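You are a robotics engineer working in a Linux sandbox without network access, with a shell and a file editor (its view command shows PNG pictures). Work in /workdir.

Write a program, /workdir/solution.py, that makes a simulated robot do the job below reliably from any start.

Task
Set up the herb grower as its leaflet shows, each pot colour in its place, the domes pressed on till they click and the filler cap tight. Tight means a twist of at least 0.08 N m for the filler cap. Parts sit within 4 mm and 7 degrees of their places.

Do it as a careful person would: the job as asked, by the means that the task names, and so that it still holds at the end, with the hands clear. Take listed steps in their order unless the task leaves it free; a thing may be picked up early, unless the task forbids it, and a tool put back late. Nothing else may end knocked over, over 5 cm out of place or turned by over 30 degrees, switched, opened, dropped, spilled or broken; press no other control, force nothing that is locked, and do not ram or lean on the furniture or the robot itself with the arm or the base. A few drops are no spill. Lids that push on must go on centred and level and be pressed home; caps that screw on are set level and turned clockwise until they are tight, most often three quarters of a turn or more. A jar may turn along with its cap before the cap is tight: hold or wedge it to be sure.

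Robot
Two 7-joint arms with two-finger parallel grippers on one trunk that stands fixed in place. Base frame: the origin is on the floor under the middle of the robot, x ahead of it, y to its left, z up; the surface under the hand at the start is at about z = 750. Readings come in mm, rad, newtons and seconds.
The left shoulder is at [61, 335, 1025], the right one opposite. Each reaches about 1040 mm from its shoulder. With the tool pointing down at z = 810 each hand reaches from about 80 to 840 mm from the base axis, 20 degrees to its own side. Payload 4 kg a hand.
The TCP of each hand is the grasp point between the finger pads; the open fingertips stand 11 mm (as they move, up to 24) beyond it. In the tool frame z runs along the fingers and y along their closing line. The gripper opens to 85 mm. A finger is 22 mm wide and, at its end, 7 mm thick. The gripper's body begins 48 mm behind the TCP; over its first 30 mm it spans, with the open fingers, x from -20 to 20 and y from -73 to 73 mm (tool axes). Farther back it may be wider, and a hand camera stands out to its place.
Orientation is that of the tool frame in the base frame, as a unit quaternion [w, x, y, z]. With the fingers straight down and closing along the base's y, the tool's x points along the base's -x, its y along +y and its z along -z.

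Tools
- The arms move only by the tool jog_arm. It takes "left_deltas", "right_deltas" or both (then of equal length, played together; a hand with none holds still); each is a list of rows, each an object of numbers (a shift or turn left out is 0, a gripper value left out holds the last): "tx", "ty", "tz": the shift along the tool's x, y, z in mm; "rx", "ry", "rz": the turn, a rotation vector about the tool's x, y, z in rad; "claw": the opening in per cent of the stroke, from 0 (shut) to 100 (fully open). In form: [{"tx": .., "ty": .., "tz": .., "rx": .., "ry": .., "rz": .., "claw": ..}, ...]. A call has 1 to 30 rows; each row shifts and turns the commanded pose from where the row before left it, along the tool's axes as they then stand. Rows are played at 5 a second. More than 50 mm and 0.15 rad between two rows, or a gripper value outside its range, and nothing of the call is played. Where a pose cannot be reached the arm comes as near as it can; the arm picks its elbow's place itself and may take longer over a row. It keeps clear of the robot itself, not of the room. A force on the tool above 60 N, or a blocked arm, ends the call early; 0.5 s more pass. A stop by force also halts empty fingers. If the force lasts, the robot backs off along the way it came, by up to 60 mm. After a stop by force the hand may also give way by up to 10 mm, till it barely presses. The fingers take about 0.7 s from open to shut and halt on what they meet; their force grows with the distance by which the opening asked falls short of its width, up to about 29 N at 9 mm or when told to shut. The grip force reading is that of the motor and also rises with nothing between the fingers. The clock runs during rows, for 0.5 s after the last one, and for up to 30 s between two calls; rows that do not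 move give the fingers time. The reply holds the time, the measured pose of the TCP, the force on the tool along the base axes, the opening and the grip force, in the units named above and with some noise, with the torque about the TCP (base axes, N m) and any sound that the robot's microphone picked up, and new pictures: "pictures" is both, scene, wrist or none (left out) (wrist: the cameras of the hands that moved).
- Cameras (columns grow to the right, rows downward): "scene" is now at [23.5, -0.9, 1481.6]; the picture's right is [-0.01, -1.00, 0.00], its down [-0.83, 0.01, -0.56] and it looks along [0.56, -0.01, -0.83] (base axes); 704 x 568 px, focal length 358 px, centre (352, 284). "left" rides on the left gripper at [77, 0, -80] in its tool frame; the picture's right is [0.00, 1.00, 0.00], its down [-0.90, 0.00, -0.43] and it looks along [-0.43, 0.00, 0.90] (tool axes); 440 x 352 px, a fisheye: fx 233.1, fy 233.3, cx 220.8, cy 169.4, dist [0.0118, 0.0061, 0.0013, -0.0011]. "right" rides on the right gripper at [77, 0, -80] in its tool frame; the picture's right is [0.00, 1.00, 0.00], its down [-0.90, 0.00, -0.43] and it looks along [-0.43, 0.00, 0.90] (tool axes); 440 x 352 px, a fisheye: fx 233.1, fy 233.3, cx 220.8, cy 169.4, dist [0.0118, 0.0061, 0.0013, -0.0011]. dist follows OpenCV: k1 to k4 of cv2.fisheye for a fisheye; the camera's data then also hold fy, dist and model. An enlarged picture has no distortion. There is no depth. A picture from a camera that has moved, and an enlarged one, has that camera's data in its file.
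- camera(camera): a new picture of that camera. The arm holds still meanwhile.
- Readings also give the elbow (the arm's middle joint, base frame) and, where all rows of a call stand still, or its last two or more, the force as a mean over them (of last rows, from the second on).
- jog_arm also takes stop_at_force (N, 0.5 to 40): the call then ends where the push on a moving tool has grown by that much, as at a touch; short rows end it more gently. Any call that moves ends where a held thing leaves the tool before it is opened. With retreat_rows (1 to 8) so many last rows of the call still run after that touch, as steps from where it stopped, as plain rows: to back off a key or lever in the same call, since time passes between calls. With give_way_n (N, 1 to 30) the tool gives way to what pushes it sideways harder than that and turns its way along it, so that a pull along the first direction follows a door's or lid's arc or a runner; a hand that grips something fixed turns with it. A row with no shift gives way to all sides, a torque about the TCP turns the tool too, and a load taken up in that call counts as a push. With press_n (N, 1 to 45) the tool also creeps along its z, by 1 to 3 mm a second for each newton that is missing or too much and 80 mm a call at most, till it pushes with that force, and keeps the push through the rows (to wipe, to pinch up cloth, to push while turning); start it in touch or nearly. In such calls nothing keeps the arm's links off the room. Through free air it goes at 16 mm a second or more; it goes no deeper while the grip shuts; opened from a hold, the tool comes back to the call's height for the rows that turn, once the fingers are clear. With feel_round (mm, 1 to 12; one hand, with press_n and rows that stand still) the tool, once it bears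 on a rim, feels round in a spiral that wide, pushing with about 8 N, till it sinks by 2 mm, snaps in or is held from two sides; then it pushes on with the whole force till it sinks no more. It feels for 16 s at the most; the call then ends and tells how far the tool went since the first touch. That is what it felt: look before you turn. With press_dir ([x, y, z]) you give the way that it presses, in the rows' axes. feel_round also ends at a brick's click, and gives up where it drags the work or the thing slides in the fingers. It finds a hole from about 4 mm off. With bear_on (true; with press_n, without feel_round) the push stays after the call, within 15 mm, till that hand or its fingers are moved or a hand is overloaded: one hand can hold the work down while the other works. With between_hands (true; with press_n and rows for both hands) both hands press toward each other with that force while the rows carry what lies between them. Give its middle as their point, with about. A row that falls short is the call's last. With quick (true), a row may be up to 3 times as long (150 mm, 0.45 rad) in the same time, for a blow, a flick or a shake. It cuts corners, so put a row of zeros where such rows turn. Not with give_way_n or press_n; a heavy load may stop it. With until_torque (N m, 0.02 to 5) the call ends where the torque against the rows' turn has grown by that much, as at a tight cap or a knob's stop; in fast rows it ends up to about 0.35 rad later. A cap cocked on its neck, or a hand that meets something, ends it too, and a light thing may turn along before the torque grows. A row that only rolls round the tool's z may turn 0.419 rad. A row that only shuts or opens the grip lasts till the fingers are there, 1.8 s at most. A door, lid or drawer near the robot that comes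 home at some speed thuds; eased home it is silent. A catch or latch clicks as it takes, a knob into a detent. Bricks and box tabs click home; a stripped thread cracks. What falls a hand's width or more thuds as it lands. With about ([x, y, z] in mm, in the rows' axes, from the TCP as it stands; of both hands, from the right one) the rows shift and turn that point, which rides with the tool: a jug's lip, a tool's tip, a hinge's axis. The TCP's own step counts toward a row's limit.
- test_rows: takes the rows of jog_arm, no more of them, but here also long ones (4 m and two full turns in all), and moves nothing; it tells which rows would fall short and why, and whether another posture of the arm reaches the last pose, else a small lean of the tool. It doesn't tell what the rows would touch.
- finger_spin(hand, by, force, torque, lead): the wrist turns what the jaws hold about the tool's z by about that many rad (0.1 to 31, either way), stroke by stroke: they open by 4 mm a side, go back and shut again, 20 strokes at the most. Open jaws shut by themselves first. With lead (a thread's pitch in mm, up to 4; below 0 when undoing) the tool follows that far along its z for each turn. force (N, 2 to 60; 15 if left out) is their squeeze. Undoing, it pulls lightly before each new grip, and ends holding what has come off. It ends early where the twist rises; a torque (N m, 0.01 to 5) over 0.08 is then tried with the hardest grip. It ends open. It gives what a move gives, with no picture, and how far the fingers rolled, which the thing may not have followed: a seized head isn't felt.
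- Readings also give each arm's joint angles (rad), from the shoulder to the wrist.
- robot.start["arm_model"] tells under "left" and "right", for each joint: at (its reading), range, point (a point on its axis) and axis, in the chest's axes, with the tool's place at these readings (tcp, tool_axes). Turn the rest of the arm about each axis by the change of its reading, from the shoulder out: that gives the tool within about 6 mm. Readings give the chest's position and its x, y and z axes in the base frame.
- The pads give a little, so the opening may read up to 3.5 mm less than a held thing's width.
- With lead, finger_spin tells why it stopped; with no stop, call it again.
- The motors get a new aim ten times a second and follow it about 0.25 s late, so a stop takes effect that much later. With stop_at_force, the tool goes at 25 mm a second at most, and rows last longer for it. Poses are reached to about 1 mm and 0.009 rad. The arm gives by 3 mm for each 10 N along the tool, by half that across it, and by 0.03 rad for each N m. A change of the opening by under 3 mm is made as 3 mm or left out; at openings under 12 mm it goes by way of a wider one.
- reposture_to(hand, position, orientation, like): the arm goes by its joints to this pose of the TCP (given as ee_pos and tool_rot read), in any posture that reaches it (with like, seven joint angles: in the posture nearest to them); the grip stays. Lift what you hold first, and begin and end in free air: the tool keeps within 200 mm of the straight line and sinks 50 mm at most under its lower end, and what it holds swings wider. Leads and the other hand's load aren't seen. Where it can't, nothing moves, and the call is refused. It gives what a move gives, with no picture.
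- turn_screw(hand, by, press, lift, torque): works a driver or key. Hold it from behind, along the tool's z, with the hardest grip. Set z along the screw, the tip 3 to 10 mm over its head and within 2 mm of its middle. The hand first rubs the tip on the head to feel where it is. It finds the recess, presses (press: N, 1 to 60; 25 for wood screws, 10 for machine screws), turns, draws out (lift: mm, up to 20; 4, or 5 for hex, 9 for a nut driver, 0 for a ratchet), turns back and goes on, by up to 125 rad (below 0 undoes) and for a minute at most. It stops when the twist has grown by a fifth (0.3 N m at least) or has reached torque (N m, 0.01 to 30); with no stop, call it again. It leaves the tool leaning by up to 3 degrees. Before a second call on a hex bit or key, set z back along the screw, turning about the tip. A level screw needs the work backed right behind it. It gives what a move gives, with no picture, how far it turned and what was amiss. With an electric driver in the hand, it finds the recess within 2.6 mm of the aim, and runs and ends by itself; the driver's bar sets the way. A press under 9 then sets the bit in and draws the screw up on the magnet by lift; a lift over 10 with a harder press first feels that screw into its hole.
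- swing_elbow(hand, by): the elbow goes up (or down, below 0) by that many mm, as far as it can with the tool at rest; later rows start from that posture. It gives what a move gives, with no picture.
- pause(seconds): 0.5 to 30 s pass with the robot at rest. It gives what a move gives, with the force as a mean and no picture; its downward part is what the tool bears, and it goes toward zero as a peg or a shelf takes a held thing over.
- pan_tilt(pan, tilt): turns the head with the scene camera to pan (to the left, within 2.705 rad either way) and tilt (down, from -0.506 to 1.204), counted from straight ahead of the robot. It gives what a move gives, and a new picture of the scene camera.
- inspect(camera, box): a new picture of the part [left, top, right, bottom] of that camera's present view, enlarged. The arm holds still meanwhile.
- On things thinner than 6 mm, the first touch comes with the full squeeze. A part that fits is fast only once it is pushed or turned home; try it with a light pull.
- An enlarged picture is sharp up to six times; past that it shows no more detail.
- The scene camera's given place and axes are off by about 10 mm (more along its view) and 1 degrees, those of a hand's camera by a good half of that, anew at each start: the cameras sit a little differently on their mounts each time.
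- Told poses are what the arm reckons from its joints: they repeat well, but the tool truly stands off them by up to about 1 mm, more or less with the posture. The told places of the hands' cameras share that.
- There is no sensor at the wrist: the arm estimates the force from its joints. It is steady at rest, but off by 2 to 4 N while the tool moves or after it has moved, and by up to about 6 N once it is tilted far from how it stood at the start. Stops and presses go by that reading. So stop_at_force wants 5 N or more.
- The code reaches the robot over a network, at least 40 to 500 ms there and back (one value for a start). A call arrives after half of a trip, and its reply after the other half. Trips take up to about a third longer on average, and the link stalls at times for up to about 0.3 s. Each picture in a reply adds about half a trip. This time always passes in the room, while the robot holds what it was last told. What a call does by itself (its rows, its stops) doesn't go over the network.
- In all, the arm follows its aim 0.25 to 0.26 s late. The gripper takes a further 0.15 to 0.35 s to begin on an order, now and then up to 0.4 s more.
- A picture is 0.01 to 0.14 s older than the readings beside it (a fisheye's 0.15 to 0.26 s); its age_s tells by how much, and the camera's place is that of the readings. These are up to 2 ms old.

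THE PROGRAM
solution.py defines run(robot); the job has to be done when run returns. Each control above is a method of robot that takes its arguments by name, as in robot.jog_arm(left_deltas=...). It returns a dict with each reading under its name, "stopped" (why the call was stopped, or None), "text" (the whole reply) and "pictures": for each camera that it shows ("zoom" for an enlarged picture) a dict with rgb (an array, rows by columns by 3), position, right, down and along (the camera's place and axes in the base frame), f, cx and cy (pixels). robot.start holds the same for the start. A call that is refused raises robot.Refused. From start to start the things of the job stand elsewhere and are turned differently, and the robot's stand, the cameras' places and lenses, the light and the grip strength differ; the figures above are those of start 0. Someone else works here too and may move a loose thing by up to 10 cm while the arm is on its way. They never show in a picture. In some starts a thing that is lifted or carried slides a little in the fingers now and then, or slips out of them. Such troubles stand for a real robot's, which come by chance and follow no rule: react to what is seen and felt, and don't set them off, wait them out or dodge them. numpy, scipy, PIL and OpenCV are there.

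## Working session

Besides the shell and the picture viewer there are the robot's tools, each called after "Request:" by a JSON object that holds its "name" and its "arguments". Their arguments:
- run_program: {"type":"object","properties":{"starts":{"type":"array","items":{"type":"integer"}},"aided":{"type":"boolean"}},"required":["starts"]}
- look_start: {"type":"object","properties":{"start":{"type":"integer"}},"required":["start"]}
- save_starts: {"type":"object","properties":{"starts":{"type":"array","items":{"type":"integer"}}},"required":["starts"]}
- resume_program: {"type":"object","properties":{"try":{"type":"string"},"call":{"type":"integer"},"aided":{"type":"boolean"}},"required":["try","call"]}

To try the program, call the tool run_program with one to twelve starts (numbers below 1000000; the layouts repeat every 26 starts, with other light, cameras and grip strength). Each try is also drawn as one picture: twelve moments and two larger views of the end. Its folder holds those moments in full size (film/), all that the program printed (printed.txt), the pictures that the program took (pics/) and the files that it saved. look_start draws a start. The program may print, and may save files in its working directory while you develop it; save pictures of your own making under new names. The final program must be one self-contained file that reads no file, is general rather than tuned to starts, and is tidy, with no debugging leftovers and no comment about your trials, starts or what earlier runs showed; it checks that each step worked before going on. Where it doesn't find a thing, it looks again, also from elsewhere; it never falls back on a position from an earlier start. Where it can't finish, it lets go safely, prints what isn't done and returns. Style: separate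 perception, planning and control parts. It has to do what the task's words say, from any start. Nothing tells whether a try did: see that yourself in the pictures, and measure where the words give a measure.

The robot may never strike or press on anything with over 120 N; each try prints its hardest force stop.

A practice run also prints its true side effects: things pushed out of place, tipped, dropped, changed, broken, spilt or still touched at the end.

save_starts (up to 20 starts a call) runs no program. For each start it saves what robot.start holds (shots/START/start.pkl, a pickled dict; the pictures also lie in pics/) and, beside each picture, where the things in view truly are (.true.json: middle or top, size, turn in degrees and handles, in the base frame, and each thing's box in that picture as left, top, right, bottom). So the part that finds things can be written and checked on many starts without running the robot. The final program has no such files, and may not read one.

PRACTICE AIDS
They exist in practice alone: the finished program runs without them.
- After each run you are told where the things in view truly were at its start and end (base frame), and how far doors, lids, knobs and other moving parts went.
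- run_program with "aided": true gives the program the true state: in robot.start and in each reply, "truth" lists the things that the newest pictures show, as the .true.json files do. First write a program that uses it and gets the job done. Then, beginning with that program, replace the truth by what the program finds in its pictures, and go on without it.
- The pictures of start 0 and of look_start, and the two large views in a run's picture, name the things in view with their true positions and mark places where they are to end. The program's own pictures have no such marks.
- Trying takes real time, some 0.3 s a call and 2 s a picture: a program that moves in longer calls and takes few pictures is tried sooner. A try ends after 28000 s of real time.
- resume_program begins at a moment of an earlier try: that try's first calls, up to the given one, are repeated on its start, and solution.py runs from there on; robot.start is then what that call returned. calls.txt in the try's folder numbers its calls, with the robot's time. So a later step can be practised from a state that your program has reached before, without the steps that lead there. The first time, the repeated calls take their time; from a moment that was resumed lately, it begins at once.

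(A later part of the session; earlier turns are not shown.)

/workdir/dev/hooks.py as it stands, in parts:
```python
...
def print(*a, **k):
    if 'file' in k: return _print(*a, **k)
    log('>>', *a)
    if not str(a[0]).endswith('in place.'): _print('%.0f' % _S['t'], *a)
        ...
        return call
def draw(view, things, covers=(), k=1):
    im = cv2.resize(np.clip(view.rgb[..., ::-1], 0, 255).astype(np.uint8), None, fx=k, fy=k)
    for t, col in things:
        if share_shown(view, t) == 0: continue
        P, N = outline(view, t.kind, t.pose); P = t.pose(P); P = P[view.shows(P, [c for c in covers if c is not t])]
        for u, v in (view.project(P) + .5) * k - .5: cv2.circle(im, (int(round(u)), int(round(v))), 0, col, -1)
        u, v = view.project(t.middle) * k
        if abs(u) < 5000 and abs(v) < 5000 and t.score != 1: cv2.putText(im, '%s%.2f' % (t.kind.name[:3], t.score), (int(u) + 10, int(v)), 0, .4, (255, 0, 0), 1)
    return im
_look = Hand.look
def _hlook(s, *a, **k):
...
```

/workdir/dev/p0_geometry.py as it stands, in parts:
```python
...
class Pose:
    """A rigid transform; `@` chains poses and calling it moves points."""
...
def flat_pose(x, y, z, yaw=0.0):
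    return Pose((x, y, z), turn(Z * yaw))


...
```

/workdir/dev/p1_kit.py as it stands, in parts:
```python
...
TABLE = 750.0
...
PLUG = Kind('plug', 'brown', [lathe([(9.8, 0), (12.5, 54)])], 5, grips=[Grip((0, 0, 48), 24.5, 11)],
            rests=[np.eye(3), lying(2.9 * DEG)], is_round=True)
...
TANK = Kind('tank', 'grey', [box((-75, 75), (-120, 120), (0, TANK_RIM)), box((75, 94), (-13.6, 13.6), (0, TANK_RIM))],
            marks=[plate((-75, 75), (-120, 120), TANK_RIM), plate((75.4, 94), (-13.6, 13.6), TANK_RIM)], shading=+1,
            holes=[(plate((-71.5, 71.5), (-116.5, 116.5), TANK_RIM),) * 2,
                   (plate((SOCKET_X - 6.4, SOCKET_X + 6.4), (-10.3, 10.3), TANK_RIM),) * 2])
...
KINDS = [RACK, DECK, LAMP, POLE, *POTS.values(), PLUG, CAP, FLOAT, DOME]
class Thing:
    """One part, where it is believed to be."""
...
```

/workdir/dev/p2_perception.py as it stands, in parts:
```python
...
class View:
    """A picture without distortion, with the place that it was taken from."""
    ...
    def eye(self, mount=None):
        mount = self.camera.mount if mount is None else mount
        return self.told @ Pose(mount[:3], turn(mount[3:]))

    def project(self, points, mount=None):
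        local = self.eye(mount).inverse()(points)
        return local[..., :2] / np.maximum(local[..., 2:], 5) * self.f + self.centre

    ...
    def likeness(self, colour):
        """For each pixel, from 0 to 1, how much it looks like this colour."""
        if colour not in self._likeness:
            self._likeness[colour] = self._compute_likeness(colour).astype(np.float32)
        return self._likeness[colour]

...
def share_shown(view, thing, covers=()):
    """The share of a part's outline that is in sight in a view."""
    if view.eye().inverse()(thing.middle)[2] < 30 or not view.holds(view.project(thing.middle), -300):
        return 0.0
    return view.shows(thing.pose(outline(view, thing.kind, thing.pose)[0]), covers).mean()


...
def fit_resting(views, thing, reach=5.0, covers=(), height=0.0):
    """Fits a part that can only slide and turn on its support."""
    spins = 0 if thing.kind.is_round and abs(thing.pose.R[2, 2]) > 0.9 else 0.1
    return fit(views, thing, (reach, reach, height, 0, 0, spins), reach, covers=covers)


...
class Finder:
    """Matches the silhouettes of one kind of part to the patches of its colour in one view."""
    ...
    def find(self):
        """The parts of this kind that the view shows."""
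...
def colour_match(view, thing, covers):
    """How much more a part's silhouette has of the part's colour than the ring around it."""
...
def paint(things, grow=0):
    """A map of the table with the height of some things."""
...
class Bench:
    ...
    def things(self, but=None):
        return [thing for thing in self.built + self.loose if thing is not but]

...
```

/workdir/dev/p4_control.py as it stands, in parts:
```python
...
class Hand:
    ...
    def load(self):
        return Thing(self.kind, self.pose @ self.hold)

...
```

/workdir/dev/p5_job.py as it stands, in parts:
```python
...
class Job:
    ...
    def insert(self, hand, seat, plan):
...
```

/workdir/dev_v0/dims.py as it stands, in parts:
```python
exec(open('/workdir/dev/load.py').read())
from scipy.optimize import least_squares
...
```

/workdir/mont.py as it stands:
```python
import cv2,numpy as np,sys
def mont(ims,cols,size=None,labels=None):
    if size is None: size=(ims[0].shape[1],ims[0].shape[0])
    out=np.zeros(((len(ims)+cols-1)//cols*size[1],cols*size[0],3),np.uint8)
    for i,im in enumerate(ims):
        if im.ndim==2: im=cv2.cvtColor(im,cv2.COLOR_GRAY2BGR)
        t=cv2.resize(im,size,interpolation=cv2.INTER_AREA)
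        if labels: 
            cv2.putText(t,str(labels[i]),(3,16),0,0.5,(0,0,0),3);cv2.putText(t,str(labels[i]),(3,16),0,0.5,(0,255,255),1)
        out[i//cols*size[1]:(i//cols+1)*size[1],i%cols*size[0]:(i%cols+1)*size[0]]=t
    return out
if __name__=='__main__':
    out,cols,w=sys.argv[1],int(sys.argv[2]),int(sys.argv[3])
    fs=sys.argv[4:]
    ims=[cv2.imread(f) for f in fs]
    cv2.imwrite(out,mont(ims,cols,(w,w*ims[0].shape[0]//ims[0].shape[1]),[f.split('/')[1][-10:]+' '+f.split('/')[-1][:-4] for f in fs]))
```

```bash
cd /workdir; awk '/>> Trouble/{print; exit} {print}' runs/009_start0/log.txt | cut -c1-230; wc -l dev/*.py
```

```text
   7.2   #1 repo l 0 {'position': [420.0, 520.0, 1080.0]} [ 419.8  520.  1080.3] yaw -0 tilt 10 F [0.2, -1.4, -1.6] g 85.2 q [-1.5  0.3 -1.2  1.6  0.2  1.2  0.3]  
  14.3   #2 repo r 0 {'position': [420.0, -520.0, 1080.0]} [ 420.1 -519.9 1079.9] yaw 0 tilt 10 F [2.4, -0.2, -0.8] g 85.2 q [-1.4  0.3 -1.1  1.6  0.2  1.2  0.3]  
  16.9   #4 jog_ l 5  [ 430.8  439.5 1150.5] yaw 0 tilt 25 F [-1.5, -2.6, -2.2] g 85.2 q [-1.8 -0.2 -1.   1.7 -0.5  1.3  0.8]  
  21.2   #7 jog_ l 9  [ 720.2  440.4 1150. ] yaw -0 tilt 25 F [-0.3, -1.3, -1.0] g 85.2 q [-0.5  0.7 -0.9  0.8  0.6  1.4 -0.1]  
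  24.5   #10 jog_ l 9  [ 719.7  149.9 1149.5] yaw -0 tilt 25 F [-0.3, -2.1, -0.3] g 85.2 q [ 0.1  0.7 -0.8  0.7  0.8  1.5 -0.5]  
  27.8   #13 jog_ l 9  [ 430.3  150.6 1149.3] yaw 0 tilt 25 F [0.0, -1.6, -2.4] g 85.2 q [-0.3 -0.  -0.9  1.6  0.2  1.2 -0.7]  
  33.0   #16 jog_ l 13  [572.3 -56.3 949.3] yaw -75 tilt 5 F [0.3, 0.4, -1.9] g 85.2 q [ 0.3  1.  -1.   0.9  0.8  1.5  0.3]  
  37.2   #19 jog_ l 12  [510.8 -35.2 912.9] yaw -10 tilt 40 F [-1.2, -2.5, -1.0] g 85.2 q [ 0.9  0.5 -0.   1.9  1.2  0.5 -1.8]  
  41.4   #22 jog_ l 13  [570.5 -45.7 948.2] yaw 60 tilt 10 F [-0.6, -1.3, -1.3] g 85.2 q [ 0.7  0.9 -0.2  0.8  0.3  1.5 -1.8]  
  46.3   #25 jog_ l 16  [ 420.4  521.  1080.2] yaw -0 tilt 10 F [-1.4, -2.0, -0.5] g 85.2 q [-1.1  0.2 -0.7  1.6  0.   1.2  0.5]  
  48.8   #27 jog_ r 5  [ 430.3 -439.8 1150.1] yaw -0 tilt 25 F [3.1, -2.1, 0.5] g 85.2 q [-1.7 -0.2 -1.   1.7 -0.5  1.3  0.8]  
  53.3   #30 jog_ r 9  [ 719.4 -440.7 1149.3] yaw -0 tilt 25 F [1.9, -2.4, 1.3] g 85.2 q [-0.5  0.7 -0.9  0.8  0.6  1.4 -0.1]  
  56.9   #33 jog_ r 9  [ 719.8 -149.7 1149.7] yaw 0 tilt 25 F [1.8, 0.4, -0.2] g 85.2 q [ 0.1  0.7 -0.8  0.7  0.8  1.5 -0.6]  
  60.3   #36 jog_ r 9  [ 430.1 -150.1 1149.8] yaw 0 tilt 25 F [2.7, -1.1, 0.6] g 85.2 q [-0.4 -0.  -1.   1.6  0.2  1.2 -0.7]  
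  64.4   #39 jog_ r 13  [572.5 -35.8 948.5] yaw 75 tilt 5 F [1.5, -0.3, -0.1] g 85.2 q [ 0.   0.9 -1.1  1.1  0.8  1.4  0.3]  
  69.0   #42 jog_ r 12  [511.2 -55.5 911. ] yaw 10 tilt 40 F [4.0, -1.4, -0.4] g 85.2 q [ 0.4  0.5 -0.5  2.1  1.7  0.6 -2.1]  
  73.2   #45 jog_ r 13  [569.8 -44.7 949.5] yaw -60 tilt 10 F [0.7, 0.9, 0.8] g 85.2 q [ 0.4  0.8 -0.5  1.1  0.5  1.4 -1.9]  
  73.2 calibrated on 10 tank [564.1 -40.6 749.8] r[0. 0. 0.] {'left': array([  0.3,   0.3,   8.6,  -3.1, -11.2,  10.9]), 'right': array([-3.5, -1.2,  0.8,  7.8,  3.1, -3.1])}
  73.2     notice [5, 8, 11, 14, 28, 31, 34, 37] 12.7s lamp pole [581.8 402.1 756. ] tilt 90 0.95
       rack [ 504.2 -336.8  762.5] 0.93
       lamp [ 641.4 -293.   765.9] 0.92
       green pot [868.  352.2 775.5] 0.88
       pot deck [413.8 254.4 765.5] 0.88
       filler cap [ 754.2 -440.4  757. ] 0.84
       green pot [598.8 134.3 775.5] 0.84
       yellow pot [853.2 263.3 775.5] 0.83
       level float [ 821.  -299.6  790. ] 0.81
       plug [ 376.8 -120.1  777. ] 0.79
       dome [435.9 -23.1 768.5] 0.77
       yellow pot [584.8 464.2 775.5] 0.77
       dome [ 684.4 -486.6  768.5] 0.77
       plug [448.6 -86.9 777. ] 0.75
       purple pot [680.7 128.1 775.5] 0.73
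       dome [ 710.1 -159.9  768.5] 0.71
       plug [ 591.1 -415.2  777. ] 0.71
       dome [ 422.5 -421.3  768.5] 0.70
       plug [ 546.  -246.5  777. ] 0.70
       dome [716.2 -58.4 768.5] 0.69
       dome [ 526.2 -695.6  769. ] tilt 90 0.69
       rack [179.1 318.1 762.5] 0.54
  73.2   plan pot deck [413.8 254.4 765.5] 0.1s cost 1.9 side 1 pick [408.8 235.  788.8] yaw 76 tilt 0 gap 34 drop 0.0 -> seat [544.1 -40.6 850.2] yaw 0 tilt 0
  92.4   #48 jog_ r 14  [ 419.3 -519.6 1081.9] yaw 0 tilt 10 F [0.4, 1.4, 1.2] g 85.2 q [-1.5  0.3 -1.2  1.6  0.2  1.3  0.3]  
  96.1   #50 jog_ l 13  [430.9 322.  993.3] yaw 76 tilt 0 F [-0.4, -0.7, -1.3] g 85.2 q [-0.5  0.3 -0.6  1.8  0.2  1.1 -1.5]  
  96.1     notice [51] 0.9s pot deck [413.3 254.5 765.5] 0.89; dome [435.8 -30.4 768.5] 0.64
  96.1   plan pot deck [413.3 254.5 765.5] 0.1s cost 1.9 side 1 pick [408.4 235.2 788.8] yaw 76 tilt 0 gap 34 drop 0.0 -> seat [544.1 -40.6 850.2] yaw 0 tilt 0
  99.8   #53 jog_ l 6  [407.6 235.2 840.8] yaw 76 tilt -0 F [-0.3, 0.2, -0.8] g 34.4 q [-0.1  0.5 -0.5  2.1  0.4  0.7 -2. ]  
 101.2   #54 jog_ l 3  [408.4 235.1 815.5] yaw 76 tilt -0 F [-0.7, -1.3, 0.0] g 34.4 q [-0.1  0.5 -0.5  2.1  0.4  0.6 -2. ]  
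 103.4   #55 jog_ l 7 {'stop_at_force': 7.0} [409.3 234.8 788.8] yaw 76 tilt -0 F [-0.8, -1.7, -0.3] g 34.4 q [-0.   0.6 -0.4  2.1  0.5  0.5 -2. ]  
 104.8   #56 jog_ l 1  [409.2 234.8 788.9] yaw 76 tilt -0 F [-0.8, -2.0, -0.6] g 10.0 q [-0.   0.6 -0.4  2.1  0.5  0.5 -2. ]  
 109.1   #58 jog_ l 16  [544.3 -40.  882.4] yaw 0 tilt -0 F [-0.4, 0.5, -3.2] g 10.0 q [ 0.3  1.  -0.8  1.1  0.6  1.3 -1. ]  
 109.1     fit 59 pot deck q 0.74 moved [ 0.3 -0.6  0.9] [-0.  -0.3 -0.1] true-err [-1.3 -0.5  1. ] tilt 0 yaw -90.0
 109.1     fit 59 tank q 1.00 moved [ 0.2 -0.7 -0. ] [ 0.  0. -0.] 
 111.0   #60 jog_ l 3  [544.1 -41.  862.8] yaw -0 tilt -0 F [-0.2, -0.3, -4.4] g 10.0 q [ 0.3  1.  -0.8  1.1  0.6  1.3 -1. ]  
 112.4   #61 jog_ l 3  [543.9 -41.  862. ] yaw -0 tilt -0 F [-0.1, -1.0, -4.0] g 10.0 q [ 0.3  1.  -0.8  1.1  0.6  1.3 -1. ]  
 113.8   #62 jog_ l 3  [544.2 -40.  862.6] yaw -0 tilt -0 F [0.7, -1.1, -4.0] g 10.0 q [ 0.3  1.  -0.8  1.1  0.6  1.3 -1. ]  
 115.2   #63 jog_ l 3  [544.4 -40.9 861.6] yaw -0 tilt -0 F [0.1, -0.2, -2.2] g 10.0 q [ 0.3  1.  -0.8  1.1  0.6  1.3 -1. ]  
 117.0   #64 jog_ l 5 {'stop_at_force': 7.0} [544.  -40.8 853. ] yaw -0 tilt -0 F [0.3, -0.2, -1.9] g 10.0 q [ 0.3  1.  -0.8  1.1  0.6  1.3 -1. ]  
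 118.4   #65 jog_ l 2 {'stop_at_force': 7.0} [544.4 -41.  850.6] yaw -0 tilt -0 F [-0.7, -0.6, -1.1] g 10.0 q [ 0.3  1.  -0.8  1.1  0.6  1.3 -1. ] stopped in row 2 (left hand): the force on the tool changed by as much as was asked
 119.8   #66 jog_ l 1  [544.4 -40.9 850.6] yaw -0 tilt -0 F [0.0, -0.7, 0.0] g 19.6 q [ 0.3  1.  -0.8  1.1  0.6  1.3 -1. ]  
 121.2   #67 jog_ l 3  [543.6 -40.9 895.9] yaw -0 tilt -0 F [-0.8, -0.5, -1.0] g 19.6 q [ 0.3  1.  -0.8  1.   0.6  1.4 -1. ]  
 121.2   #68 test_rows left hand would fall short: row 6 (row 6: joint 4 at its end (1 is at the shoulder); short by 20.0 mm and 0.0 rad; no clear posture reaches the last pose from here; it does with the tool turned by [-0.192, -
 123.8   #70 jog_ l 6  [ 540.8  -41.4 1060. ] yaw -0 tilt -0 F [-1.2, -0.7, -1.1] g 19.6 q [ 0.4  0.9 -0.8  0.6  0.6  1.8 -0.9]  
 126.0   #71 repo l 0 {'position': [480.0, 50.0, 1080.0]} [ 480.1   50.3 1080.6] yaw -0 tilt -0 F [-0.7, 0.6, 0.4] g 19.6 q [ 0.3  0.5 -0.6  1.1  0.3  1.6 -0.8]  
 126.0   #72 test_rows left hand would fall short: row 10 (row 10: joint 4 at its end (1 is at the shoulder); short by 20.0 mm and 0.0 rad; no clear posture reaches the last pose from here; it does with the tool turned by [-0.192,
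 126.0 >> Trouble: the left arm does not reach [ 627.  -40. 1037.].
   34 dev/dims.py
   25 dev/e1.py
   15 dev/e2.py
   40 dev/e3.py
   33 dev/e4.py
  112 dev/hooks.py
   85 dev/lib0.py
   19 dev/load.py
  118 dev/p0_geometry.py
  190 dev/p1_kit.py
  527 dev/p2_perception.py
  274 dev/p3_planning.py
  149 dev/p4_control.py
  248 dev/p5_job.py
   13 dev/sub.py
 1882 total
```

```bash
cd /workdir && cd runs/009_start0 && python3 - <<'EOF'
import sys,glob,cv2; sys.path.insert(0,'/workdir')
from mont import mont
fs=sorted(glob.glob('ov/*.jpg'))[:11]
ims=[cv2.imread(f) for f in fs]+[cv2.imread('map.png')]
m=ims[-1]; import numpy as np
ims[-1]=cv2.copyMakeBorder(m,190,190,0,0,0)
cv2.imwrite('/workdir/tmp/m.png',mont(ims,4,(440,440),[f[3:7] for f in fs]+['map']))
EOF
```

```text
(no output)
```

View /workdir/tmp/m.png

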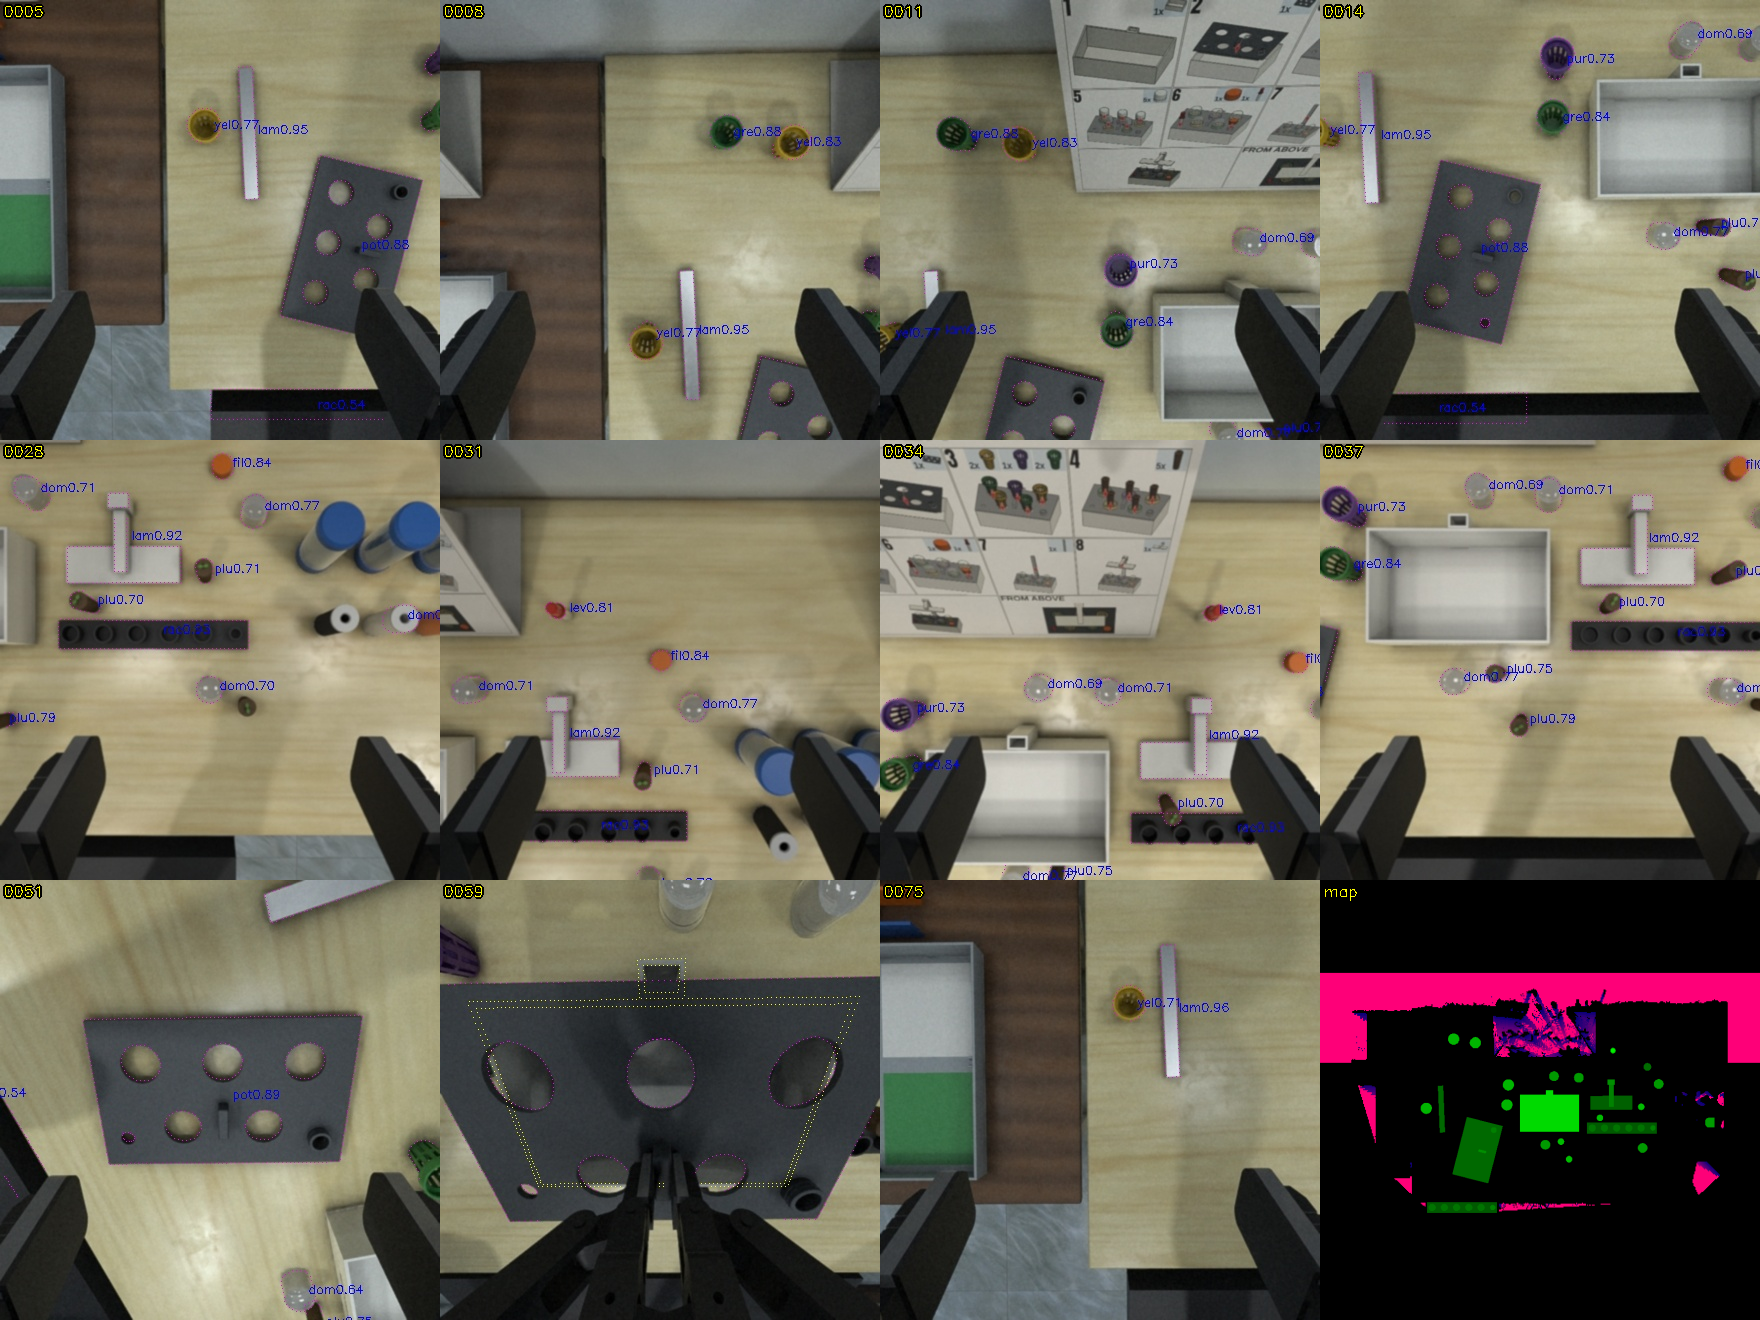

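```bash
cd /workdir && cat > dev/load.py <<'EOF'
import glob,json,cv2,numpy as np,time,pickle,sys
sys.path.insert(0,'/workdir')
from mont import mont
for f in sorted(glob.glob('/workdir/dev/p[0-9]_*.py')): exec(compile(open(f).read(),f,'exec'))
np.set_printoptions(suppress=True,precision=2,linewidth=220)
_h=open('/workdir/dev/hooks.py').read(); exec(_h[_h.index('def draw('):_h.index('_look = Hand')])
KN={k.name:k for k in KINDS+[TANK]}
class Cam: pass
_cams={}
def lv(run,n,mount=None):
    run=glob.glob(f'/workdir/runs/{run}*')[0] if '/' not in run else run
    d=pickle.load(open(f'{run}/views/{n:04d}.pkl','rb'))
    if (run,d['name']) not in _cams:
        c=Cam(); c.name=d['name']; c.wood=d['wood']; c.mount=np.zeros(6)
        for f in sorted(glob.glob(f'{run}/views/*.pkl'))[::-1]:
            e=pickle.load(open(f,'rb'))
            if e['name']==c.name: c.mount=e['mount']; c.wood=e['wood']; break
        _cams[run,d['name']]=c
    p,R=d['told']; raw=cv2.imdecode(d['jpg'],1)
    v=View(dict(rgb=raw,position=p,right=R[:,0],down=R[:,1],along=R[:,2],f=d['f'],cx=d['centre'][0]+.5,cy=d['centre'][1]+.5),_cams[run,d['name']],d['fingers'])
    T=lambda L:[Thing(KN[n],Pose(p,R),s) for n,p,R,s in L]
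    v.n=n; v.raw=raw; v.tool=Pose(*d['tool']); v.truth=d['truth']; v.built=T(d['built']); v.loose=T(d['loose']); v.load=(T(d['load']) or [None])[0]
    return v
def nums(run):
    run=glob.glob(f'/workdir/runs/{run}*')[0] if '/' not in run else run
    return [int(f[-8:-4]) for f in sorted(glob.glob(f'{run}/views/*.pkl'))]
def survey(run):
    N=nums(run); V=[lv(run,n) for n in N[:15]]
    return [v for v in V if v.eye().p[2]>1200][:8],V[14].built[0]
def mapim(b):
    a=np.clip((b.clutter-TABLE)*.77,0,255).astype(np.uint8); g=paint(b.things())-TABLE; g=np.clip((g>0)*80+g*2,0,255).astype(np.uint8)
    return np.dstack([np.where(a>0,120,0).astype(np.uint8),g,a])[::-1,::-1]
M=(255,0,255)
EOF
python3 - <<'EOF'
exec(open('/workdir/dev/load.py').read())
V,tank=survey('009_start0')
v=V[4]; t=Thing(PLUG,flat_pose(403,-474,750))
print(share_shown(v,t,[tank]),fit_resting([v],t,5.0)[1],colour_match(v,t,[tank]),[(x.middle,x.score) for x in Finder(v,PLUG,TABLE,[]).find()])
u,w=v.project(t.middle).astype(int); print(v.colour[w-8:w+9:4,u-8:u+9:4].transpose(2,0,1))
ims=[]
for v in (V[2],V[4],V[6]):
    ims+=[v.raw[...,::-1]]+[(np.clip(x,0,1)*255).astype(np.uint8) for x in (v.likeness('brown'),v.likeness('clear'),v.colour[...,2]*2.5+.25)]
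cv2.imwrite('/workdir/tmp/m.png',mont(ims,4))
EOF
```

```text
1.0 0.8 0.48831432711838096 [(array([ 590.12, -413.09,  777.  ]), 0.5582236051559448), (array([ 546.74, -244.48,  777.  ]), 0.5690298676490784)]
[[[-0.28 -0.34 -0.28 -0.16 -0.11]
  [-0.52 -1.31 -1.   -0.84 -0.28]
  [-0.7  -0.95 -0.87 -0.88 -0.85]
  [-0.57 -0.92 -1.06 -0.95 -0.89]
  [-0.31 -0.89 -1.01 -0.7  -0.85]]

 [[-0.    0.   -0.   -0.01 -0.01]
  [ 0.01  0.15  0.11  0.08  0.01]
  [ 0.05  0.12 -0.08 -0.    0.1 ]
  [ 0.05  0.12 -0.15 -0.08  0.11]
  [ 0.03  0.11 -0.07 -0.2   0.1 ]]

 [[ 0.02  0.03  0.03  0.03  0.01]
  [ 0.01 -0.14 -0.04 -0.03  0.01]
  [-0.04 -0.02 -0.19 -0.11 -0.04]
  [-0.04 -0.02 -0.29 -0.2  -0.01]
  [-0.02 -0.05 -0.19 -0.21 -0.05]]]
```

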